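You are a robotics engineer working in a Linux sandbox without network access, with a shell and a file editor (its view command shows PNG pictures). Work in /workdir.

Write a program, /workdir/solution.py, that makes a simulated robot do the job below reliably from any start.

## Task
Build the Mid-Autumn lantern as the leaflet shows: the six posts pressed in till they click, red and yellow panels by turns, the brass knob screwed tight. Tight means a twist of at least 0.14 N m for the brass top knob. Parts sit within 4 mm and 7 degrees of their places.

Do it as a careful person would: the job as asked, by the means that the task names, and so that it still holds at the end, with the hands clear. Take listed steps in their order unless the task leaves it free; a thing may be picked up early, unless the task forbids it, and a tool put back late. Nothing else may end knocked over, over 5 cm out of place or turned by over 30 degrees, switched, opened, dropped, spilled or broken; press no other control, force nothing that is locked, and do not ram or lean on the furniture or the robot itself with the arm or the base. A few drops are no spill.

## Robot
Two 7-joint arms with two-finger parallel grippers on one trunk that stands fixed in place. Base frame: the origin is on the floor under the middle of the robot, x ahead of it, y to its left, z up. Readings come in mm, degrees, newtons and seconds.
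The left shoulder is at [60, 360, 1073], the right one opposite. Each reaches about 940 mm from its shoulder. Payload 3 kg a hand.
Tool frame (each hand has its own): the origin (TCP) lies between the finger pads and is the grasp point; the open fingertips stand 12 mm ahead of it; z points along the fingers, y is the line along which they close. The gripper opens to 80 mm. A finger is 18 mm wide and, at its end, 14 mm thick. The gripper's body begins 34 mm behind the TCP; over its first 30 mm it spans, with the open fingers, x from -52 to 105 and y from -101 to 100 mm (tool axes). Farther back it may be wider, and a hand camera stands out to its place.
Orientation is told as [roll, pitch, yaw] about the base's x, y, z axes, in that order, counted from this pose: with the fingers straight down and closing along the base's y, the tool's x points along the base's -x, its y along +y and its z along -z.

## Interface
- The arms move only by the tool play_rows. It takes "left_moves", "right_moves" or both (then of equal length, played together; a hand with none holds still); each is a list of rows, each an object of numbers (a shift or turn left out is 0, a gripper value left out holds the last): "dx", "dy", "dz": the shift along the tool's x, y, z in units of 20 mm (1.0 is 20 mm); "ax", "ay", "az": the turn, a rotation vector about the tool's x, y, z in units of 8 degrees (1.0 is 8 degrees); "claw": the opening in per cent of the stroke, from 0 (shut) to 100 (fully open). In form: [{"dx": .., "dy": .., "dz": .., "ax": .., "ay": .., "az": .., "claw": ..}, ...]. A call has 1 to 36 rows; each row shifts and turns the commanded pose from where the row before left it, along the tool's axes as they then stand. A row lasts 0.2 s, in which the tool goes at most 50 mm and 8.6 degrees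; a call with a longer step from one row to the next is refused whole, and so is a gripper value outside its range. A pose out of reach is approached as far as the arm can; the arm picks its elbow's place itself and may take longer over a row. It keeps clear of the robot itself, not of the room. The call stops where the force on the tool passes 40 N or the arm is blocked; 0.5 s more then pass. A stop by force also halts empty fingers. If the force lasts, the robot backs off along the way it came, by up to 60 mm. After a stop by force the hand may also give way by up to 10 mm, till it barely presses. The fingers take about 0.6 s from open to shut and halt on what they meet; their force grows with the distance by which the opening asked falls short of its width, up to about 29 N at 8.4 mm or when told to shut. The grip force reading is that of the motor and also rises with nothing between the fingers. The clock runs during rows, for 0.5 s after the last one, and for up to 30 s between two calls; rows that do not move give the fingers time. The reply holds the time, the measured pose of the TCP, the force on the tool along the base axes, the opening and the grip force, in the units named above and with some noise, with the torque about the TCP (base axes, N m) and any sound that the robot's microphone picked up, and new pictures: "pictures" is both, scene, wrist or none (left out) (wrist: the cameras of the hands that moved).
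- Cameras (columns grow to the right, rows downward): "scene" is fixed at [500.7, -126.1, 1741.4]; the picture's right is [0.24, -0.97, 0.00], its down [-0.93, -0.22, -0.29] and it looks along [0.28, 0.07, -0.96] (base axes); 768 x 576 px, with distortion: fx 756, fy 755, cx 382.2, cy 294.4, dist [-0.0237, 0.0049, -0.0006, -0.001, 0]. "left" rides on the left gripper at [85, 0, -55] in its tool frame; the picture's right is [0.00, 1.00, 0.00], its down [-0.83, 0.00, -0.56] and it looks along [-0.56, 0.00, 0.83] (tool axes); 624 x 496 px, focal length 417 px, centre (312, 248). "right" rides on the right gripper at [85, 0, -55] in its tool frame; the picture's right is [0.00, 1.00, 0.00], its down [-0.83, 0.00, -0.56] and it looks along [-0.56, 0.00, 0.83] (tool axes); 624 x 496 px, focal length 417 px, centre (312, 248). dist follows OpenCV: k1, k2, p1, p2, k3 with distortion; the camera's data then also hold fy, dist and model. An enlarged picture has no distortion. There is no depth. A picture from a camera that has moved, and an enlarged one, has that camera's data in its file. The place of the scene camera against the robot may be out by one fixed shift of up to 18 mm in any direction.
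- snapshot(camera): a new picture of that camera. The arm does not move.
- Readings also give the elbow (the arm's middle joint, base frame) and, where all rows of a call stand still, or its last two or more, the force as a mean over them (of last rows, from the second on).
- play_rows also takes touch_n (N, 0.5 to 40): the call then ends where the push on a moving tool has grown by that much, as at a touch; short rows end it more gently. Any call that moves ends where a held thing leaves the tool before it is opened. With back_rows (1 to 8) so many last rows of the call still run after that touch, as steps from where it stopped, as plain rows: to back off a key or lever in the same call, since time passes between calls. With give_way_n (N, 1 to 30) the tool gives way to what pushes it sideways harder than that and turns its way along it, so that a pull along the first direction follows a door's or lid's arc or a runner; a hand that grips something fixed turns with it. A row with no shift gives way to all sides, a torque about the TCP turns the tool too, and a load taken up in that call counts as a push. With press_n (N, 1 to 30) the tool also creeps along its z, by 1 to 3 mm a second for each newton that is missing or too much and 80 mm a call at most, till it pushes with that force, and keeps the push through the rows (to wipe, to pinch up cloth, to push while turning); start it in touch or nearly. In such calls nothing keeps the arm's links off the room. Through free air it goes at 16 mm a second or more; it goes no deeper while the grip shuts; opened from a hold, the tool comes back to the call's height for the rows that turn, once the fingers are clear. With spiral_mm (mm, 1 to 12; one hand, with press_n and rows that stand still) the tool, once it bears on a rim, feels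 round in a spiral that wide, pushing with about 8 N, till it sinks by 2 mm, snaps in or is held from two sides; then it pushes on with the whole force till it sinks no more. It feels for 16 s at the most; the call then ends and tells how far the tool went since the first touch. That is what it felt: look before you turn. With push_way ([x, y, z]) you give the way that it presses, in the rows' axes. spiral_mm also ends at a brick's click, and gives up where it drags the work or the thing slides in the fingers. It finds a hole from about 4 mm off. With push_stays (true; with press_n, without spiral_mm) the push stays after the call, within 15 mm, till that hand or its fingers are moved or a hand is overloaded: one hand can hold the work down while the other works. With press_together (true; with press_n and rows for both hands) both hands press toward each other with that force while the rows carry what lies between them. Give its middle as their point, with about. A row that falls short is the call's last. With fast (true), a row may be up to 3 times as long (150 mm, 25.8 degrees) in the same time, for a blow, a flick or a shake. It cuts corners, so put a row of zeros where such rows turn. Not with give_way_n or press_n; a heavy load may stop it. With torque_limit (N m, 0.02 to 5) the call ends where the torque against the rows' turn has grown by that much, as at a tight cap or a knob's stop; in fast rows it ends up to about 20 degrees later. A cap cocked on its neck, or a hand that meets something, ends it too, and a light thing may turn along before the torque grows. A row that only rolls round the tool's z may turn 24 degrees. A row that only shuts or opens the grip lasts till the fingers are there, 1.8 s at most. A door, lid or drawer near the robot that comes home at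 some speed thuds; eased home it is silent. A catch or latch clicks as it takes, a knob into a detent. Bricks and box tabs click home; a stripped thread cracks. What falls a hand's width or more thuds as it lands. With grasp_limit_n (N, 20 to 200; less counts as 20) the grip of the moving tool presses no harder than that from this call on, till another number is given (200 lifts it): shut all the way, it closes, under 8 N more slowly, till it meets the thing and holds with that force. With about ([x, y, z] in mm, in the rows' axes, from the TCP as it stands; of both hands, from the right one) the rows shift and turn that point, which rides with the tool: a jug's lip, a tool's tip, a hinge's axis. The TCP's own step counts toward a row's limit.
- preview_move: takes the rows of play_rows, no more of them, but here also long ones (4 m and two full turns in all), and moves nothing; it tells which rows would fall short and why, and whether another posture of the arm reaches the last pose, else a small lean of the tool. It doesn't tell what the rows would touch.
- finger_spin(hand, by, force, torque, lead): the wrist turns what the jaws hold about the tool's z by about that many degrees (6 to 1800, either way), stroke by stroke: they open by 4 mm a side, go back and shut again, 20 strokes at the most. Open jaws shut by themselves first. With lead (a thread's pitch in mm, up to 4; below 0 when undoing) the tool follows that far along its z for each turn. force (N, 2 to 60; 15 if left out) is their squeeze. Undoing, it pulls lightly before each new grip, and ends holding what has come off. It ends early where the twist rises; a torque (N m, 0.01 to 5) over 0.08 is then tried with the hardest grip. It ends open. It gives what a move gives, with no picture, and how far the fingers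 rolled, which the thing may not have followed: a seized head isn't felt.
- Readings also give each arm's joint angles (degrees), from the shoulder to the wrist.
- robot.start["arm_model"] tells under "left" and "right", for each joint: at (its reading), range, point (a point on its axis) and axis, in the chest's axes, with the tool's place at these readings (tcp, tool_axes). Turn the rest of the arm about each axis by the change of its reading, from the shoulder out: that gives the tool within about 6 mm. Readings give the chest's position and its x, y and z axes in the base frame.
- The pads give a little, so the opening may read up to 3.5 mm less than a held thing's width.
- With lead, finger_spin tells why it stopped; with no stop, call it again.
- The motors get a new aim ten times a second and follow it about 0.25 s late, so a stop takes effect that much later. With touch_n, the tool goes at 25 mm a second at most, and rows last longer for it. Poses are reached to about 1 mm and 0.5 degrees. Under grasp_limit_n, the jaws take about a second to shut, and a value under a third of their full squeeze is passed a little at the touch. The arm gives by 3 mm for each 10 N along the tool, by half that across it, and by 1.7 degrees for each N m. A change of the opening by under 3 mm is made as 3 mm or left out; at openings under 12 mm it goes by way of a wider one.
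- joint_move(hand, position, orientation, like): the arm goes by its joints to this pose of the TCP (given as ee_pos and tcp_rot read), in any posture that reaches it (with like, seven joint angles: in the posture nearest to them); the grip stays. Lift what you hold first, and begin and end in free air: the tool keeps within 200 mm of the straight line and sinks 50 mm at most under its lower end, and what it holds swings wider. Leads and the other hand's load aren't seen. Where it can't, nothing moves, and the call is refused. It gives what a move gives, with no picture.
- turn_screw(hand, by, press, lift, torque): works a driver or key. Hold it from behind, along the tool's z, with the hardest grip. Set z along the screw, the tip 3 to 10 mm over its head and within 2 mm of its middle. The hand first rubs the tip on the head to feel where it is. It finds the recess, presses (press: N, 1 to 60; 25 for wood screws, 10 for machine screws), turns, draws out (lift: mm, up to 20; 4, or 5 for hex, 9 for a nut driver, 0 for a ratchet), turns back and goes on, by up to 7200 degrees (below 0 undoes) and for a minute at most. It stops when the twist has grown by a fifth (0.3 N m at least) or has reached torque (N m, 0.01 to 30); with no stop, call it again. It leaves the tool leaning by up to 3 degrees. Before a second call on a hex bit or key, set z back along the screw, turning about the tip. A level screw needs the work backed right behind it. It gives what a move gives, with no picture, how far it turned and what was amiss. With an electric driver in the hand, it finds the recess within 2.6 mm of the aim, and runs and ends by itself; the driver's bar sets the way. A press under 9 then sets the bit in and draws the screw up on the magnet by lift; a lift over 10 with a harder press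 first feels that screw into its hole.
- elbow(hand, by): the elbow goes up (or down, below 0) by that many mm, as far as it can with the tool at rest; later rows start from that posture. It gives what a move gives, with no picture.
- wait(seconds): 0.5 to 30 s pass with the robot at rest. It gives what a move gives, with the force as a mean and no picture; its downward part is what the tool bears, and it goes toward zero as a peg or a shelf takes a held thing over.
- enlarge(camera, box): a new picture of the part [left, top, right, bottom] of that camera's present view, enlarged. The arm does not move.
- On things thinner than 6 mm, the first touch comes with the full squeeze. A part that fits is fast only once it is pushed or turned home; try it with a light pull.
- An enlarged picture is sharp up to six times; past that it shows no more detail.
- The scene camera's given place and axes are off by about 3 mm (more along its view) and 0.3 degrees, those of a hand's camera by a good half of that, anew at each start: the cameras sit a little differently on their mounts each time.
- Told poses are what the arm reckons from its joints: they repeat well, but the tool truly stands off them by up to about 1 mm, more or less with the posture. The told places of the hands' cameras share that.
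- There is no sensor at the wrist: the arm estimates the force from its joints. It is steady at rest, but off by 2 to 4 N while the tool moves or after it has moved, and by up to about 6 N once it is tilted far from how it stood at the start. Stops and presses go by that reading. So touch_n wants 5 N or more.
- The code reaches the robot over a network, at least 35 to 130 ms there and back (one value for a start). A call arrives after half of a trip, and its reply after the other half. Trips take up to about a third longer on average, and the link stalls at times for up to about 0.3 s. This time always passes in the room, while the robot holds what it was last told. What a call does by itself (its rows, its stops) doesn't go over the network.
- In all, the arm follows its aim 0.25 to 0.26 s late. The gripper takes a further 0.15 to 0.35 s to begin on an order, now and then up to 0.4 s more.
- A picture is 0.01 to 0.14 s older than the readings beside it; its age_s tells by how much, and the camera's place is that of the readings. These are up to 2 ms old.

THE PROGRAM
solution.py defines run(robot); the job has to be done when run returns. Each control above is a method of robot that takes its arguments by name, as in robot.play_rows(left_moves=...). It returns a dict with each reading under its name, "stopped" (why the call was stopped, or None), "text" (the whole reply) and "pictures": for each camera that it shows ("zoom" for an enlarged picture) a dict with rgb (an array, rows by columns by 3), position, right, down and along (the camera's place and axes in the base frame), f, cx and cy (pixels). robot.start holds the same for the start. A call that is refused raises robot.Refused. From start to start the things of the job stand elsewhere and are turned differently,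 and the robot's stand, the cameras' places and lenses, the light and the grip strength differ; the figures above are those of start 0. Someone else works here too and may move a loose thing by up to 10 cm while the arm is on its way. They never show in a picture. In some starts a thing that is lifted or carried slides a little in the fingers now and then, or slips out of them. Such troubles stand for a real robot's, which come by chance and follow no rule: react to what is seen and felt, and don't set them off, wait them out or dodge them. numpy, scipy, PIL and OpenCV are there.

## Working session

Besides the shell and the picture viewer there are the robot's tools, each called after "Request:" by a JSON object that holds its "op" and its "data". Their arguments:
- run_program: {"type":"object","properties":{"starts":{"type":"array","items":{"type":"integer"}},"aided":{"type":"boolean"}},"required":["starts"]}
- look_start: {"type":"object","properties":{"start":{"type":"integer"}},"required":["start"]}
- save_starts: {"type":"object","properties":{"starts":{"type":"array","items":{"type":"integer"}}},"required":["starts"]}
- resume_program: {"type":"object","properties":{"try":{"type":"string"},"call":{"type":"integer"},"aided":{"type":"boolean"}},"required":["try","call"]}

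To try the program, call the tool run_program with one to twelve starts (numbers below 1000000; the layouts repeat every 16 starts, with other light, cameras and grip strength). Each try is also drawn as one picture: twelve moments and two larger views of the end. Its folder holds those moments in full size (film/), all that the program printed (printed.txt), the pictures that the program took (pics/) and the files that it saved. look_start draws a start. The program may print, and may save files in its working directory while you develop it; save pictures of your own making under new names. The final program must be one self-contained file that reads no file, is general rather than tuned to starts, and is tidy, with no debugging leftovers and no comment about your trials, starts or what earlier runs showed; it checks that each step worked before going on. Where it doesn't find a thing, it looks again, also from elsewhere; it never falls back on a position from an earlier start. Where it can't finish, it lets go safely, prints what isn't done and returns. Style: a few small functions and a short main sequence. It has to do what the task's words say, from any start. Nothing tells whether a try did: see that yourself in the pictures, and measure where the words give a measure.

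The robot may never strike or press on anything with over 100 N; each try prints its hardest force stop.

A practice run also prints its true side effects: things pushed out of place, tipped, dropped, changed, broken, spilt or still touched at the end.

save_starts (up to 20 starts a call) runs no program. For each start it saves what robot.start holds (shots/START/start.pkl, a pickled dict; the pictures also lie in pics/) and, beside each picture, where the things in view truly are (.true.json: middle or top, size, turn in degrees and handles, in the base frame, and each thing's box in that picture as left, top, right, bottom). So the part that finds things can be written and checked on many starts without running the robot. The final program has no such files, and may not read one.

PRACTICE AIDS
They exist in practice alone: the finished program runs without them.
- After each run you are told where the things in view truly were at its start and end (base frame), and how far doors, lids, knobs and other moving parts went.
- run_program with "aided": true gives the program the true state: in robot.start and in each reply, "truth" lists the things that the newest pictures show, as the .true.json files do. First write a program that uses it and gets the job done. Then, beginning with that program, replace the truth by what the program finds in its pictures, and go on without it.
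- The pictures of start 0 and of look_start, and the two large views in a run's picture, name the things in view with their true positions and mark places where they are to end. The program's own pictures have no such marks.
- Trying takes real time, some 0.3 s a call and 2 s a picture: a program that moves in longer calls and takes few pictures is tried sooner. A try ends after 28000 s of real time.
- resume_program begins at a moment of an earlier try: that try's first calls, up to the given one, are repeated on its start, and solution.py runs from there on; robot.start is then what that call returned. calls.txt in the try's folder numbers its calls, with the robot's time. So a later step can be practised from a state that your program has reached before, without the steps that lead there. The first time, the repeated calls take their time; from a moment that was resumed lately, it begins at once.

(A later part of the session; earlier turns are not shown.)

View /workdir/tmp/m.png

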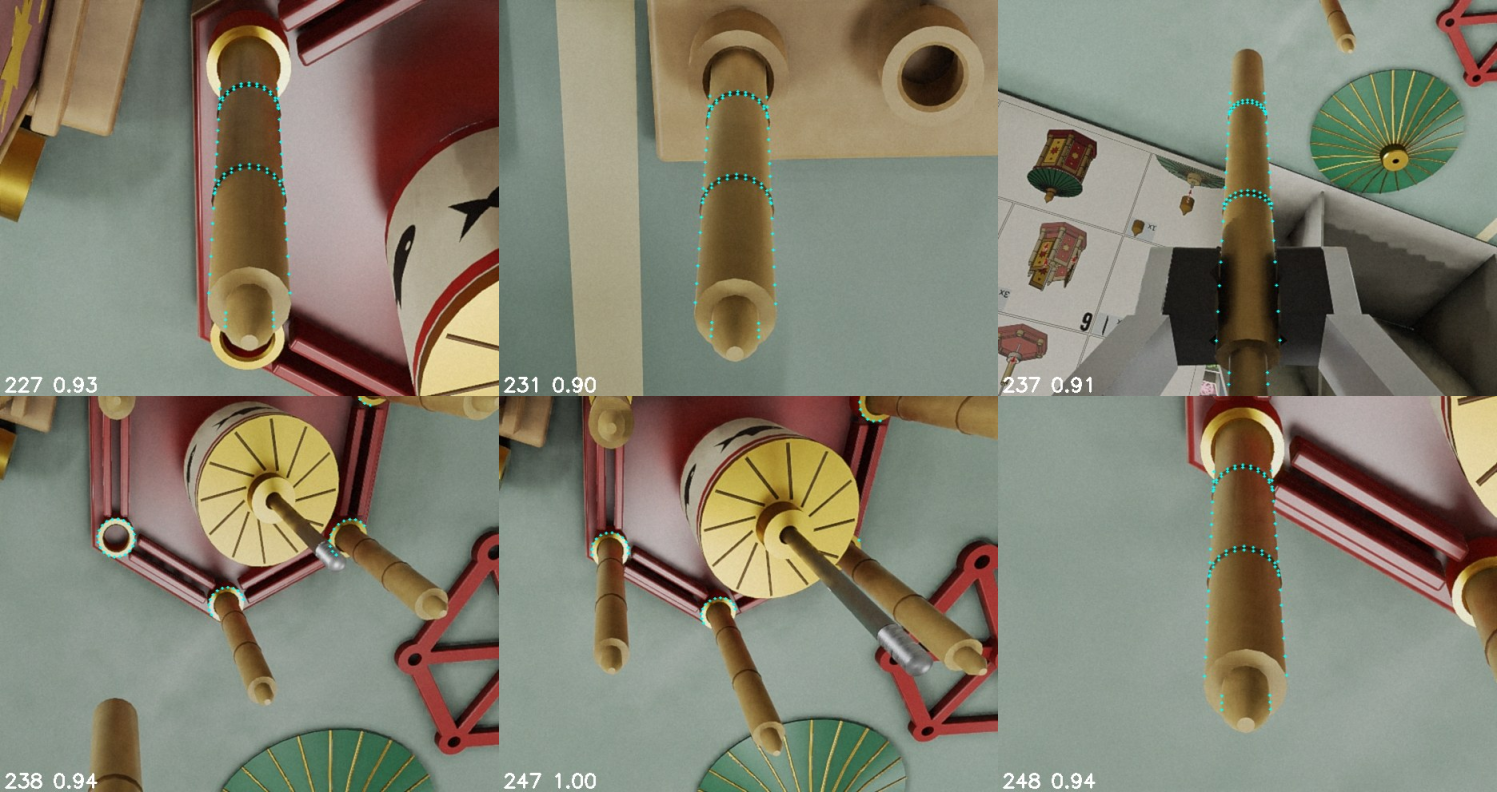

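```bash
cd /workdir && ls && wc -l src/*.py dev/*.py
```

```text
dev
pics
runs
shots
solution.py
src
start0
tmp
   61 src/a_geometry.py
  164 src/b_vision.py
   95 src/c_parts.py
  165 src/d_hand.py
  111 src/e_bench.py
   93 src/f_carry.py
    5 dev/build.py
   13 dev/data.py
   42 dev/e1.py
   27 dev/e2.py
   38 dev/e3.py
   61 dev/e4.py
    8 dev/e5.py
   41 dev/hooks.py
   53 dev/lib0.py
   20 dev/load.py
   61 dev/meas.py
   11 dev/mont.py
    7 dev/showsurv.py
   10 dev/views.py
    5 dev/x1.py
   22 dev/x2.py
   36 dev/x3.py
   25 dev/x4.py
 1174 total
```

```bash
cd /workdir && cat src/a_geometry.py src/b_vision.py src/c_parts.py
```

```text
"""Builds the Mid-Autumn lantern: candle, drum, posts, panels, frame, roof, knob.

Lengths are in mm and angles in degrees. The place of a thing is a 4x4 matrix whose origin
is the middle of its foot. A pose of a hand is (x, y, z, yaw, pitch).
"""
import itertools

import cv2
import numpy as np
from scipy.optimize import least_squares
from scipy.spatial.transform import Rotation

TABLE = 720.0
SIXTHS = range(0, 360, 60)


class Trouble(Exception):
    """A step did not work."""


# ---------------------------------------------------------------- geometry

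def place(x=0.0, y=0.0, z=0.0, yaw=0.0, pitch=0.0, roll=0.0):
    matrix = np.eye(4)
    matrix[:3, :3] = Rotation.from_euler("xyz", [roll, pitch, yaw], degrees=True).as_matrix()
    matrix[:3, 3] = x, y, z
    return matrix


def tool(pose):
    return place(*pose) @ np.diag([-1.0, 1.0, -1.0, 1.0])


def apply(matrix, points):
    return np.asarray(points, float) @ matrix[:3, :3].T + matrix[:3, 3]


def heading(vector):
    return np.degrees(np.arctan2(vector[1], vector[0]))


def wrap(angle, period=360):
    return (angle + period / 2) % period - period / 2


def polar(radius, angle, z=0.0):
    angle = np.radians(angle)
    return np.stack(np.broadcast_arrays(radius * np.cos(angle), radius * np.sin(angle), z), -1)


def ring(radius, z, count=12, start=0):
    return polar(radius, start + np.arange(count) * 360 / count, z)


def grid(xs, ys, zs):
    return np.array(list(itertools.product(*map(np.atleast_1d, (xs, ys, zs)))), float)


def unit(vectors):
    return vectors / (np.linalg.norm(vectors, axis=-1, keepdims=True) + 1e-9)


# ---------------------------------------------------------------- pictures

class View:
    """A picture, with the means to tell where a point shows in it and what colour is there."""

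    def __init__(self, picture, white, mount):
        self.told_eye = np.array(picture["position"], float)
        self.told_axes = np.array([picture["right"], picture["down"], picture["along"]], float)
        self.f, self.centre = picture["f"], np.array([picture["cx"], picture["cy"]]) - 0.5
        self.rgb = cv2.GaussianBlur((picture["rgb"] + np.float32(8)) / np.float32(white), (0, 0), 0.9)
        self.size = np.array(self.rgb.shape[1::-1])
        self.correct(mount)
        r, g, b = np.log(self.rgb).transpose(2, 0, 1)
        above = lambda value, limit, blur: np.clip((value - limit) / blur + 0.5, 0, 1)
        self.colours = {
            "red": above(r - g + 0.9 * np.minimum(b - g, 0), 0.13, 0.08),
            "green": above(g - r, 0.13, 0.1),
            "gold": above(g - b, 0.25, 0.12) * above(r - g, 0.05, 0.08),
            "white": above(g, 0.08, 0.1) * above(r - g, 0.045, 0.04) * above(b - g, -0.25, 0.1),
        }
        self.colours["bare"] = above(-np.hypot(r - g, b - g), -0.13, 0.06) * (1 - self.colours["white"])

    def correct(self, mount):
        self.eye = self.told_eye + mount[:3] @ self.told_axes
        self.axes = Rotation.from_rotvec(mount[3:], degrees=True).as_matrix() @ self.told_axes

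    def pixels(self, points):
        local = (points - self.eye) @ self.axes.T
        return self.centre + self.f * local[..., :2] / np.maximum(local[..., 2:], 1)

    def shows(self, pixels):
        """Whether the pixels lie in the picture and above the hand's own fingers."""
        inside = ((pixels >= 1) & (pixels <= self.size - 2)).all(-1)
        across, down = np.moveaxis((pixels - self.centre) / self.f, -1, 0)
        return inside & ((down < 0.27) | (abs(across) < 0.36))

    def colour(self, name, points):
        """How much each point has the named colour; NaN where it is out of sight."""
        pixels = self.pixels(points)
        u, v = np.moveaxis(np.clip(pixels + 0.5, 0, self.size - 1).astype(int), -1, 0)
        return np.where(self.shows(pixels), self.colours[name][v, u], np.nan)


def table_colour(picture):
    pixels = picture["rgb"][100:350].reshape(-1, 3) + 8.0
    white = np.median(pixels, 0)
    for limit in (0.2, 0.1, 0.07):
        white = np.median(pixels[np.ptp(np.log(pixels / white), axis=1) < limit], 0)
    return white


def likeness(views, marks, spots):
    """For each spot (x, y, yaw): how well the marks (colour, weight, points) match, up to 1."""
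    cos, sin = np.cos(np.radians(spots[:, 2:])), np.sin(np.radians(spots[:, 2:]))
    score = 0
    for colour, weight, (x, y, z) in [(c, w, p.T) for c, w, p in marks]:
        points = np.stack(np.broadcast_arrays(
            spots[:, :1] + cos * x - sin * y, spots[:, 1:2] + sin * x + cos * y, TABLE + z), -1)
        found = np.hstack([view.colour(colour, points) for view in views])
        match = np.nansum(found if weight > 0 else 1 - found, 1)
        score += abs(weight) * match / np.maximum(np.isfinite(found).sum(1), 0.9 * len(x))
    return score / sum(abs(weight) for _, weight, _ in marks)


def search(views, marks, period, area):
    """The place on the table where the marks match best, and how well they do."""
    spots = grid(np.arange(*area[0], 5), np.arange(*area[1], 5), 0)
    seed = likeness(views, marks[:1], spots)
    spots = spots[seed > 0.7 * seed.max()]
    spots = (spots[:, None] + grid(0, 0, np.arange(0, period, 6))).reshape(-1, 3)
    for step in (2.5, 1.2, 0.6, 0):
        scores = np.hstack([likeness(views, marks, spots[i:i + 4000]) for i in range(0, len(spots), 4000)])
        best = spots[np.argsort(-scores)[:30]]
        around = (-step, 0, step)
        spots = (best[:, None] + grid(around, around, around if period > 6 else 0)).reshape(-1, 3)
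    return place(*best[0, :2], TABLE, best[0, 2]), scores.max()


# An edge is a row of: point (3), direction (3), radius, tone (3), facing (3).
# Seen from the camera the thing lies to the left of the direction and is stronger in the tone.
# With a radius the point lies on an axis, and the edge is the outline of a rod round it.
# An edge with a facing shows only from that side.

def edges(points, directions, tone, radius=0.0, facing=(0, 0, 0)):
    rows = np.zeros((len(points), 13))
    rows[:, :3], rows[:, 3:6], rows[:, 6], rows[:, 7:10], rows[:, 10:] = points, directions, radius, tone, facing
    return rows


def circle(radius, z, tone, count=32, middle=(0, 0, 0), side=0):
    """A rim seen from above; with side 1 only its near half, with -1 only its far half."""
    facing = side * ring(1, 0, count)
    return edges(ring(radius, z, count) + middle, ring(1, 0, count, 90), tone, facing=facing)


def line(start, end, tone, count=12, radius=0.0):
    return edges(np.linspace(start, end, count), unit(np.subtract(end, start)), tone, radius)


def rod(radius, low, high, tone, count=12):
    ends = (0, 0, low), (0, 0, high)
    return np.vstack([line(*ends, tone, count, radius), line(*ends[::-1], tone, count, radius)])


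def outline(view, model, at):
    """The pixels of a model's edges, the way out of the thing there, and pixels per mm."""
    points, along = apply(at, model[:, :3]), model[:, 3:6] @ at[:3, :3].T
    sight = points - view.eye
    points = points + model[:, 6:7] * unit(np.cross(sight, along))
    pixels = view.pixels(points)
    tangent = unit(view.pixels(points + 0.01 * along) - pixels)
    shown = view.shows(pixels) & ((unit(sight) * (model[:, 10:] @ at[:3, :3].T)).sum(1) <= 0)
    return pixels, tangent[:, ::-1] * (-1, 1), shown * view.f / np.maximum(sight @ view.axes[2], 1)


def trace(view, model, at, window):
    """Looks for each edge within the window (mm). Gives pixel, normal and mm per pixel (0: not seen)."""
    pixels, normals, scale = outline(view, model, at)
    reach = max(2, int(window * scale.max()))
    steps = np.arange(-reach - 1, reach + 2)
    u, v = np.moveaxis(pixels[:, None] + normals[:, None] * steps[:, None], -1, 0).astype("f4")
    profile = (cv2.remap(view.rgb, u, v, cv2.INTER_LINEAR, borderMode=cv2.BORDER_REPLICATE) * model[:, None, 7:10]).sum(2)
    drop = profile[:, :-2] - profile[:, 2:]
    peak = np.argmax(drop * np.exp(-0.5 * (steps[1:-1] / reach) ** 2), 1)
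    inner = np.clip(peak, 1, 2 * reach - 1)
    a, b, c = (drop[np.arange(len(peak)), inner + i] for i in (-1, 0, 1))
    offset = inner - reach + np.clip(0.5 * (a - c) / (a - 2 * b + c - 1e-9), -0.5, 0.5)
    seen = (peak == inner) & (b > 0.035) & (scale > 0)
    return pixels + normals * offset[:, None], normals, seen / np.maximum(scale, 1e-9), scale > 0


def fit(views, model, at, play, window=4.0, mount=None):
    """Fits a model's edges to the pictures.

    play tells how far the thing may be from its given place: along and about its own x, y, z.
    With mount, the camera's mounting is fitted too. Gives the place and the share of edges that agree.
    """
    play = np.r_[play, np.zeros(6) if mount is None else (2, 2, 2, 0.5, 0.5, 0.5)]
    free = play > 0

    def unpack(x):
        full = np.zeros(12)
        full[free] = x * play[free]
        if mount is not None:
            mount[:] = full[6:]
            for view in views:
                view.correct(mount)
        return at @ place(*full[:3], *full[5:2:-1])

    def misfit(x):
        now = unpack(x)
        gaps = [((outline(view, model, now)[0] - found) * normals).sum(1) * scale
                for view, (found, normals, scale, _) in zip(views, traces)]
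        return np.concatenate(gaps + [0.15 * x])

    x = np.zeros(free.sum())
    for width in window * np.array([1, 0.7, 0.45, 0.25, 0.15]) + 0.2:
        traces = [trace(view, model, unpack(x), width) for view in views]
        x = least_squares(misfit, x, loss="cauchy", f_scale=width / 4, diff_step=1e-4, x_scale=1 / play[free]).x
    seen, shown = (np.concatenate([t[i] for t in traces]) for i in (2, 3))
    agree = (seen > 0) & (abs(misfit(x)[:len(seen)]) < 0.25 + 0.5 * seen)
    return unpack(x), agree.sum() / max(shown.sum(), 0.4 * len(shown))


# ---------------------------------------------------------------- what the parts look like

POST_SEATS = np.arange(-2.5, 3) * 42
PANEL_SEATS = np.arange(-2.5, 3) * 38

# name: (period of its yaw, [(colour, weight, points)]); a weight below 0 means "not this colour".
# The first mark holds at any yaw.
MARKS = {
    "base": (60, [("red", 1, np.vstack([ring(20, 17, 3), ring(42, 17)])),
                  ("gold", 1, np.vstack([ring(8, 0, 6) + c for c in ring(68, 29, 6)])),
                  ("red", -1, np.vstack([ring(100, 8, 6), ring(86, 8, 6, 30)]))]),
    "frame": (60, [("red", 0.3, ring(8, 14, 6)),
                   ("red", 2, np.vstack([ring(r, 7, 6) for r in (25, 45, 60)] + [ring(59, 7, 6, 30)])),
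                   ("bare", 1, np.vstack([ring(38, 4, 6, 30), ring(76, 4, 6, 30)]))]),
    "roof": (1, [("green", 2, np.vstack([ring(73, 5, 17), ring(50, 16, 17)])),
                 ("gold", 0.5, ring(8, 42, 6)), ("green", -1, ring(86, 3, 17))]),
    "drum": (1, [("gold", 1, np.vstack([ring(13, 67, 7), ring(23, 67, 11)])),
                 ("gold", -1, ring(33, 67)), ("bare", -0.5, ring(18, 5, 6)), ("bare", 0.5, ring(42, 0))]),
    "candle": (1, [("white", 1, np.vstack([ring(6, 84, 6), ring(15, 14, 7)])),
                   ("bare", -1, grid(0, 0, range(10, 80, 10))), ("bare", 1, ring(28, 7))]),
    "knob": (1, [("gold", 1, np.vstack([ring(0, 11, 1), ring(6, 11, 6)])), ("bare", 1, ring(25, 8, 16))]),
    "post rack": (180, [("gold", 0.5, ring(16, 12, 6)),
                        ("gold", 1, grid((0, -17, 17), np.arange(-3, 4) * 40, 12)),
                        ("gold", 2, grid(0, POST_SEATS, (60, 90, 115, 128))),
                        ("gold", -2, grid(0, np.arange(-3, 4) * 42, (100, 125))),
                        ("gold", -1, grid((-30, 30), np.arange(-3, 4) * 45, 6))]),
    "panel rack": (180, [("bare", -0.5, ring(25, 12, 8)),
                         ("gold", 2, grid((-31, 31), np.arange(-3, 4) * 36, 12)),
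                         ("bare", -1, grid((-20, 20), PANEL_SEATS, (60, 100))),
                         ("gold", 1, grid((-20, 0, 20), PANEL_SEATS, 121)),
                         ("bare", 1, grid((-41, 41), np.arange(-3, 4) * 36, 6)),
                         ("bare", 1, grid((-25, 0, 25), (-121, 121), 6))]),
}

LIGHT, DARK = np.array([0.4, 0.4, 0.2]), np.array([-0.4, -0.4, -0.2])
WARM, RED, BRASS = np.array([1.5, 0, -1.5]), np.array([1.5, -1.5, 0]), np.array([0, 1.0, 0])


def turned(model, at):
    rows = model.copy()
    rows[:, :3] = apply(at, model[:, :3])
    rows[:, 3:6], rows[:, 10:] = model[:, 3:6] @ at[:3, :3].T, model[:, 10:] @ at[:3, :3].T
    return rows


def six(model):
    return np.vstack([turned(model, place(yaw=angle)) for angle in SIXTHS])


EDGES = {
    "base": six(circle(9.3, 29, BRASS, 20, (68, 0, 0))),
    "frame": np.vstack([six(np.vstack([circle(4, 8, -RED - LIGHT, 12, (68, 0, 0)),
                                       line((62, 20.5, 8), (48.8, 43.4, 8), RED, 8)])),
                        circle(3.2, 14, DARK, 24)]),
    "roof": np.vstack([circle(79, 3, (-1, 0, 0), 48, side=1), circle(13, 42, WARM), circle(3.2, 42, DARK, 24)]),
    "drum": np.vstack([circle(27, 67, LIGHT, 40), circle(3.05, 79, DARK)]),
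    "candle": np.vstack([circle(9, 84, LIGHT), circle(3.05, 84, DARK), circle(19, 14, LIGHT, side=1)]),
    "post": np.vstack([rod(6, 25, 116, WARM, 16), rod(3.4, 122, 126, WARM, 3)] + [
        circle(6, node + edge, LIGHT * edge, 24, side=1) for node in (40, 82) for edge in (-0.8, 0.8)]),
    "panel": np.vstack([line((-22, -2, 116), (22, -2, 116), LIGHT, 16), line((22, 2, 116), (-22, 2, 116), LIGHT, 16),
                        line((24, -1.2, 116), (24, 1.2, 116), LIGHT, 5), line((-24, 1.2, 116), (-24, -1.2, 116), LIGHT, 5)]),
}

# ---------------------------------------------------------------- the room that the parts take

def tube(radius, low, high):
    count = max(4, int(radius * 1.3))
    return np.vstack([ring(radius, z, count) for z in np.linspace(low, high, 2 + int((high - low) / 5))])


def slab(x, y, low, high):
    spread = lambda a, b: np.linspace(a, b, 2 + int((b - a) / 7))
    return grid(spread(-x, x), spread(-y, y), spread(low, high))


BULK = {
    "base": np.vstack([tube(2.5, 17, 204), tube(77, 5, 29), ring(83, 17, 6), ring(45, 17, 30)]),
    "candle": np.vstack([tube(19, 0, 14), tube(9, 14, 84)]),
    "drum": np.vstack([tube(27, 0, 67), ring(17, 67, 20), tube(8, 67, 79)]),
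    "frame": np.vstack([ring(77, 8, 6), tube(11, 14, 14)] + [ring(r, 8, 6) for r in range(16, 75, 5)] + [ring(66, 8, 60)]),
    "roof": np.vstack([ring(r, 3 + (79 - r) * 0.42, int(r * 1.2)) for r in range(79, 15, -7)] + [tube(13, 29, 42)]),
    "knob": np.vstack([tube(11, 0, 19), tube(3, 24, 32)]),
    "post": np.vstack([tube(6, 0, 120), tube(3.4, 123, 126), ring(1.2, 131, 4)]),
    "panel": slab(24, 2, 0, 116),
    "post rack": np.vstack([slab(22, 127, 12, 12), slab(10, 115, 28, 28)]),
    "panel rack": np.vstack([slab(35, 114, 12, 12), slab(28, 105, 32, 32)]),
}
LYING = place(-9.5, 0, 11, pitch=90)  # the knob on its side, seen from the table under its middle
BULK["lying knob"] = apply(LYING, BULK["knob"])
MARKS["lying knob"] = (360, [("bare", -1, ring(5, 11, 6)),
                             ("bare", -1, grid((-8, 0, 8), (-9.5, 9.5), 11)), ("bare", -1, grid((13, 16, 19), 0, 11)),
                             ("bare", 1, grid((-7, 0, 7), (-13, 13), 11)), ("bare", 1, grid(-12.5, (-8, 0, 8), 11)),
                             ("bare", 1, np.vstack([grid(14, (-9.5, 9.5), 11), grid(19, (-6, 6), 11), grid(25, 0, 11)]))])
```

```bash
cd /workdir && cat src/d_hand.py src/e_bench.py src/f_carry.py
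```

```text
# ---------------------------------------------------------------- the hands

CLEAR = 945.0  # nothing in the workplace is as tall as this


def hand_boxes(opening):
    """The hand as boxes (low corner, high corner) in the tool frame; the finger pads come first."""
    gap = opening / 2
    fingers = [((-9, gap, -7), (9, gap + 14, 12)), ((-10, gap + 1, -20), (10, gap + 20, -7)),
               ((-11, gap + 1, -34), (11, gap + 26, -20))]
    mirrored = [((a[0], -b[1], a[2]), (b[0], -a[1], b[2])) for a, b in fingers]
    return np.array(fingers + mirrored + [
        ((-20, -101, -107), (20, 101, -34)), ((-52, -15, -88), (-20, 15, -45)),
        ((72, -15, -80), (100, 15, -46)), ((20, -15, -92), (90, 15, -70)),
        ((-44, -44, -260), (44, 44, -107))], float)


class Hand:
    def __init__(self, robot, side):
        self.robot, self.side, self.state = robot, side, robot.start
        self.sign = 1 if side == "left" else -1
        self.shoulder = np.array([60.0, 360.0 * self.sign, 1073.0])
        self.white, self.mount, self.heard = None, np.zeros(6), ""
        self.aim = self.measured()
        self.pose = self.pose_of(self.aim)

    def read(self, name):
        return self.state[f"{self.side}_{name}"]

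    def measured(self):
        return tool([*self.read("ee_pos"), *self.read("tcp_rot")[::-1]])

    def mid_yaw(self, point):
        """The yaw at which the last joint is in the middle of its range."""
        return heading(point - self.shoulder) - 45 * self.sign

    def pose_of(self, matrix):
        middle = self.mid_yaw(matrix[:3, 3])
        yaw = middle + wrap(heading(matrix[:3, 1]) - 90 - middle)
        pitch = np.degrees(np.arctan2(-matrix[:3, 2] @ polar(1, yaw), -matrix[2, 2]))
        return np.r_[matrix[:3, 3], yaw, pitch]

    def ease(self, pose):
        """Roughly how far (mm) a pose lies within the arm's reach."""
        wrist = apply(tool(pose), (0, 0, -207)) - self.shoulder
        axis = tool(pose)[:3, 2]
        along = wrist @ axis
        stretch = np.hypot(along, np.linalg.norm(wrist - along * axis) - 88)
        return min(712 - stretch, 3 * (150 - abs(pose[3] - self.mid_yaw(pose[:3]))))

    def rows(self, poses, pace, turn=7):
        rows, aim, last = [], self.aim, self.pose
        for goal in poses:
            change = np.subtract(goal, last)
            count = np.ceil(max(np.linalg.norm(change[:3]) / pace, np.linalg.norm(change[3:]) / turn))
            for pose in np.linspace(last, goal, int(count) + 1)[1:]:
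                step, aim = np.linalg.inv(aim) @ tool(pose), tool(pose)
                values = np.r_[step[:3, 3] / 20, Rotation.from_matrix(step[:3, :3]).as_rotvec(degrees=True) / 8]
                rows.append(dict(zip(("dx", "dy", "dz", "ax", "ay", "az"), values.tolist())))
            last = goal
        return rows

    def reaches(self, pose, hang):
        reply = self.robot.preview_move(**{self.side + "_moves": self.rows(self.route(pose, hang), 150, 30) + [{}]})
        return "fall short" not in reply["text"]

    def play(self, rows, **options):
        for first in range(0, len(rows), 36):
            self.state = self.robot.play_rows(**{self.side + "_moves": rows[first:first + 36]}, **options)
            self.heard += str(self.state.get("heard", ""))
            if self.state["stopped"]:
                break
        return self.state["stopped"]

    def resync(self):
        self.aim = self.measured()
        self.pose = self.pose_of(self.aim)

    def slide(self, *poses, pace=40, **options):
        """Moves through the poses in straight lines. Gives the reason if it was stopped."""
        start, goal = self.pose, np.array(poses[-1], float)
        stopped = self.play(self.rows(poses, pace) + [{}] * 2, **options)
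        if stopped:
            way = goal[:3] - start[:3]
            goal = start + (goal - start) * ((self.measured()[:3, 3] - start[:3]) @ way) / max(way @ way, 1e-6)
        self.pose, self.aim = goal, tool(goal)
        off = np.linalg.inv(self.aim) @ self.measured() - np.eye(4)
        if np.linalg.norm(off[:, 3]) > 1.8 or abs(off[:3, :3]).max() > 0.009:
            self.resync()
        return stopped

    def push(self, depth):
        """Bears down as if to go so much deeper, and eases off again."""
        self.play(self.rows([raised(self.pose, -depth)] * 2 + [self.pose], 2) + [{}] * 2)

    def move(self, *poses, **options):
        """Moves through free air, and makes sure that the last pose is reached."""
        for path in (poses, poses[-1:], poses[-1:]):
            stopped = self.slide(*path, **options)
            gap = np.linalg.norm(self.pose - poses[-1])
            if stopped or gap > 10:
                raise Trouble(f"the {self.side} arm did not get there: {stopped or 'out of reach'}")
            if gap == 0:
                break

    def route(self, pose, hang):
        """The way over the top of everything; a long turn is made upright and well within reach."""
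        start, end = at_height(self.pose, CLEAR + hang), at_height(pose, CLEAR + hang)
        swing = abs(end[3] - start[3]) > 70 and max(abs(start[4]), abs(end[4])) > 20
        if not swing and min(map(self.ease, np.linspace(start, end, 9))) >= min(self.ease(start), self.ease(end), 10) - 1:
            return start, end, pose
        inner = [np.r_[p[:2] + unit(out) * min(0, 700 - np.hypot(*out)), p[2:4], 0]
                 for p in (start, end) for out in [p[:2] - self.shoulder[:2]]]
        return start, *inner, end, pose

    def travel(self, pose, hang=10):
        self.move(*self.route(np.array(pose, float), hang))

    def rest(self):
        self.travel([480, 450 * self.sign, 1080, 0, 0])

    def fingers(self):
        """Points all over the fingers."""
        boxes = hand_boxes(self.read("gripper_width"))[:6]
        return apply(self.measured(), np.vstack([grid(*np.linspace(low, high, 5).T) for low, high in boxes]))

    def grip(self, opening):
        self.play([{"claw": opening / 0.8}] + [{}] * 2)
        return self.read("gripper_width")

    def snapshot(self):
        picture = self.robot.snapshot(camera=self.side)["pictures"][self.side]
        if self.white is None:
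            self.white = table_colour(picture)
        self.lens = picture["f"], np.array([picture["cx"], picture["cy"]]), np.array(picture["rgb"].shape[1::-1])
        return View(picture, self.white, self.mount)

    def close_up(self, points, margin=12):
        """An enlarged picture that holds the points."""
        f, centre, size = self.lens
        local = apply(np.linalg.inv(self.measured() @ CAMERA), points)
        pixels = centre + f * local[:, :2] / local[:, 2:]
        half = max((np.ptp(pixels, axis=0) / 2 + margin * f / local[:, 2].mean()) / size) * size
        half = np.clip(half, size / 12, size / 2)
        middle = np.clip((pixels.min(0) + pixels.max(0)) / 2, half, size - half)
        box = np.r_[middle - half, middle + half].round().astype(int).tolist()
        return View(self.robot.enlarge(camera=self.side, box=box)["pictures"]["zoom"], self.white, self.mount)


CAMERA = place(85, 0, -55, pitch=-34.2) @ place(yaw=90)


def at_height(pose, least):
    return np.r_[pose[:2], max(pose[2], least), pose[3:]]


def raised(pose, by):
    return pose + np.array([0, 0, by, 0, 0])


def watching(point, distance, yaw, pitch):
    """The pose from which the hand's camera looks straight at a point."""
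    return np.r_[point - apply(tool([0, 0, 0, yaw, pitch]) @ CAMERA, (0, 0, distance)), yaw, pitch]


# ---------------------------------------------------------------- the workplace

WHOLE_TABLE = (570, 900), (-540, 500)


def kind(name):
    return name.rstrip("0123456789 ")


class Bench:
    """The hands, and each thing with its place on what carries it: the table, a hand or another thing."""

    def __init__(self, robot):
        self.left, self.right = self.hands = Hand(robot, "left"), Hand(robot, "right")
        self.things, self.fence = {}, np.zeros((0, 3))

    def origin(self, carrier):
        if carrier is None:
            return np.eye(4)
        return getattr(self, carrier).measured() if carrier in ("left", "right") else self.where(carrier)

    def where(self, name):
        carrier, at = self.things[name]
        return self.origin(carrier) @ at

    def note(self, name, at, carrier=None):
        self.things[name] = carrier, np.linalg.inv(self.origin(carrier)) @ at

    def cloud(self, *without):
        """Points all over the things, but for the named ones and what they carry."""
        names = [name for name, (carrier, _) in self.things.items() if name not in without and carrier not in without]
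        return np.vstack([self.fence] + [apply(self.where(name), BULK[kind(name)]) for name in names])

    def use(self, hand):
        """Gets the other hand out of the way."""
        other = self.left if hand is self.right else self.right
        if other.pose[1] * other.sign < 440 or other.pose[0] > 490:
            other.rest()
        return hand

    def overview(self, hand, y):
        self.use(hand).travel([600, y, 1085, 0, 10])
        hand.grip(80)
        return hand.snapshot()

    def survey(self):
        return [self.overview(hand, y) for hand, y in
                ((self.right, -330), (self.right, -90), (self.left, 50), (self.left, 290))]


def unhidden(model, at, eye, cloud):
    """The edges that no point of the cloud hides from the eye."""
    sight, cloud = apply(at, model[:, :3]) - eye, cloud - eye
    along = unit(sight) @ cloud.T
    hides = ((cloud ** 2).sum(1) - along ** 2 < 10) & (along < np.linalg.norm(sight, axis=1)[:, None] - 8)
    return model[~hides.any(1)]


def measure(bench, hand, name, play, window=4.0):
    """Fits a thing in a close-up from where the hand stands. Gives its place and the share that agrees."""
    at, model = bench.where(name), EDGES[kind(name)]
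    view = hand.close_up(apply(at, model[:, :3]), 8 + model[:, 6].max())
    others = [apply(bench.where(other), BULK[kind(other)]) for other in bench.things if other != name]
    model = unhidden(model, at, view.eye, np.vstack(others + [hand.fingers()]))
    return fit([view], model, at, play, window) if len(model) > 15 else (at, 0.0)


def find_all(bench):
    views = bench.survey()
    for name in ("base", "frame", "roof", "drum", "candle", "post rack", "panel rack"):
        period, marks = MARKS[name]
        at, score = search(views, marks, period, WHOLE_TABLE)
        bench.note(name, at)
        print(name, at[:2, 3], score)
    at, score = max((search([v], MARKS["knob"][1], 1, WHOLE_TABLE) for v in views), key=lambda r: r[1])
    bench.note("lying knob", at)
    for i in range(6):
        bench.things[f"post {i}"] = "post rack", place(0, POST_SEATS[i], 12)
        bench.things[f"panel {i}"] = "panel rack", place(0, PANEL_SEATS[i], 12)
    cloud = bench.cloud()
    (_, right, _), (back, left, _) = cloud.min(0) - 30, cloud.max(0) + (12, 40, 0)
    bench.fence = np.vstack([grid(back, np.arange(right, left, 12), np.arange(TABLE, 1000, 12)),
                             grid(np.arange(560, back, 12), (right, left), np.arange(TABLE, TABLE + 90, 12))])
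    return views


def calibrate(bench, hand, name):
    """Finds how the camera sits on the hand, from pictures of a thing taken all round."""
    at, views, mount = bench.where(name), [], np.zeros(6)
    outward = heading(at[:3, 3] - bench.use(hand).shoulder)
    for turn, pitch, distance, aside in ((10, 0, 380, 125), (10, 0, 380, -125), (-160, 30, 360, 125), (-160, 30, 360, -125)):
        yaw = outward + turn * hand.sign
        hand.travel(watching(at[:3, 3] + polar(aside, yaw + 90), distance, yaw, pitch))
        views.append(hand.close_up(apply(at, ring(80, 15))))
    at, _ = fit(views, EDGES[name], at, (9, 9, 0, 0, 0, 4), 7)
    at, agree = fit(views, EDGES[name], at, (3, 3, 0.5, 0, 0, 2), 4, mount)
    print(hand.side, "mount", mount.round(2), agree, at[:3, 3].round(2), heading(at[:, 0]))
    hand.mount = mount
    bench.note(name, at)


def find_knob(bench, hand):
    """Looks straight down on the lying knob to see which way it points."""
    at = bench.where("lying knob")
    bench.use(hand).travel(watching(at[:3, 3], 340, heading(at[:3, 3] - hand.shoulder) + 180 * -hand.sign, 34))
    view = hand.close_up(apply(at, ring(40, 11)))
    at, score = search([view], MARKS["lying knob"][1], 360, [(c - 25, c + 25) for c in at[:2, 3]])
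    print("knob", at[:2, 3], heading(at[:, 0]), score)
    bench.note("lying knob", at)


# ---------------------------------------------------------------- picking up and putting down

# name: (turn after which it looks the same, spare opening, holds).
# A hold is the pose of the hand on the thing and the width between the pads.
HOLDS = {
    "candle": (15, 20, [(0, 0, 79, 0, pitch, 16) for pitch in (45, 55)]),
    "drum": (15, 20, [(0, 0, 84, 0, pitch, 15) for pitch in (45, 55)]),
    "base": (360, 25, [(0, 0, 190, yaw, pitch, 4.7) for pitch in (20, -20, 35, -35) for yaw in range(0, 360, 20)]),
    "frame": (60, 20, [(0, 0, 20.5, 30, 0, 21)]),
    "roof": (15, 20, [(0, 0, 43 + abs(pitch) / 10, 0, pitch, 25) for pitch in (0, 12, -12, 22, -22)]),
    "post": (15, 14, [(0, 0, 111, 0, pitch, 12) for pitch in (0, 12, -12, 22, -22, 30, -30)]),
    "panel": (180, 13, [(0, 0, 114, 0, 0, 3.2)]),
    "lying knob": (360, 16, [(0, 0, 14.5, yaw, 0, 21) for yaw in (0, 180)] + [(6.5, 0, 14.5, yaw, 0, 31) for yaw in (90, 270)]),
}
ON_TABLE = 5, 5, 0, 0, 0, 3
IN_HAND = 3, 0.3, 3, 0.2, 3, 0.5


def clearance(pose, opening, cloud):
    """The least distance from the hand to the points and to the table."""
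    boxes = hand_boxes(opening)
    local = apply(np.linalg.inv(tool(pose)), cloud[np.hypot(*(cloud[:, :2] - pose[:2]).T) < 220])[:, None]
    outside = np.maximum(boxes[:, 0] - local, local - boxes[:, 1])
    gaps = np.linalg.norm(np.maximum(outside, 0), axis=2) + np.minimum(outside.max(2), 0)
    up = tool(pose)[2, :3]
    lowest = pose[2] + np.minimum(boxes[6:, 0] * up, boxes[6:, 1] * up).sum(1).min()
    return min(gaps.min(initial=99), lowest - TABLE)


def ranked(hand, name, at, hold, cloud):
    """All ways to stand the hand on a thing with this hold, the best first: (merit, pose)."""
    period, spare, _ = HOLDS[kind(name)]
    ways = []
    for turn in range(0, 360, period):
        pose = hand.pose_of(at @ place(yaw=turn) @ tool(hold[:5]))
        ease = min(hand.ease(pose), hand.ease(at_height(pose, CLEAR + hold[2] * (name != "base"))))
        if ease > 0:
            ways.append((min(clearance(pose, hold[5] + spare, cloud), ease / 2, 10) + min(ease, 120) / 100, pose))
    return sorted(ways, key=lambda way: -way[0])


def plan(bench, name, goals, hands):
    """Chooses a hand, its hold, and its poses where the thing is and at one of the goals."""
    cloud, plans = bench.cloud(name), []
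    for hand, hold in itertools.product(hands, HOLDS[kind(name)][2]):
        starts = ranked(hand, name, bench.where(name), hold, cloud)
        ends = [way for goal in goals if starts for way in ranked(hand, name, goal, hold, cloud)]
        ends.sort(key=lambda way: -way[0])
        if ends:
            plans.append((min(starts[0][0], ends[0][0]) - abs(hold[4]) / 10, hand, hold, starts, ends))
    for merit, hand, hold, *both in sorted(plans, key=lambda entry: -entry[0])[:12]:
        usable = lambda pose: bench.use(hand).reaches(pose, hold[2] * (name != "base"))
        poses = [next((pose for merit, pose in ways if merit > 0 and usable(pose)), None) for ways in both]
        if all(pose is not None for pose in poses):
            print("plan", name, hand.side, hold, round(merit, 1), *poses)
            return hand, hold, *poses
    raise Trouble(f"no way to carry the {name}")


def pick(bench, name, hand, hold, pose):
    """Looks at the thing from above, grips it and lifts it a little."""
    bench.use(hand).travel(at_height(pose, CLEAR + 10))
    bench.note(name, tool(pose) @ np.linalg.inv(tool(hold[:5])), bench.things[name][0])
    if kind(name) in EDGES:
        at, agree = measure(bench, hand, name, ON_TABLE, 5)
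        pose = hand.pose_of(at @ tool(hold[:5]))
    at = tool(pose) @ np.linalg.inv(tool(hold[:5]))
    hand.grip(hold[5] + HOLDS[kind(name)][1])
    hand.move(raised(pose, 32))
    hand.move(pose, touch_n=8)
    width = hand.grip(0)
    print("picked", name, width)
    bench.note(name, at, hand.side)


def let_go(bench, hand, name, carrier=None):
    at = bench.where(name)
    hand.grip(hand.read("gripper_width") + HOLDS[kind(name)][1])
    bench.note(name, at, carrier)
    hand.move(at_height(hand.pose, CLEAR + 10))


def free_spots(bench, views, radius, wish, without=(), avoid=None):
    """Bare places on the table that are wide enough, the nearest to the wish first."""
    spots = grid(np.arange(600, 850, 10), np.arange(-400, 450, 10), TABLE)
    spots = spots[np.argsort(np.hypot(*(spots[:, :2] - wish).T))]
    cloud = np.vstack([bench.cloud(*without)] + ([] if avoid is None else [avoid]))
    for spot in spots:
        gaps = np.hypot(*(cloud[:, :2] - spot[:2]).T) - 20 * (cloud[:, 2] > TABLE + 100)
        if gaps.min() > radius + 8:
            yield spot
```

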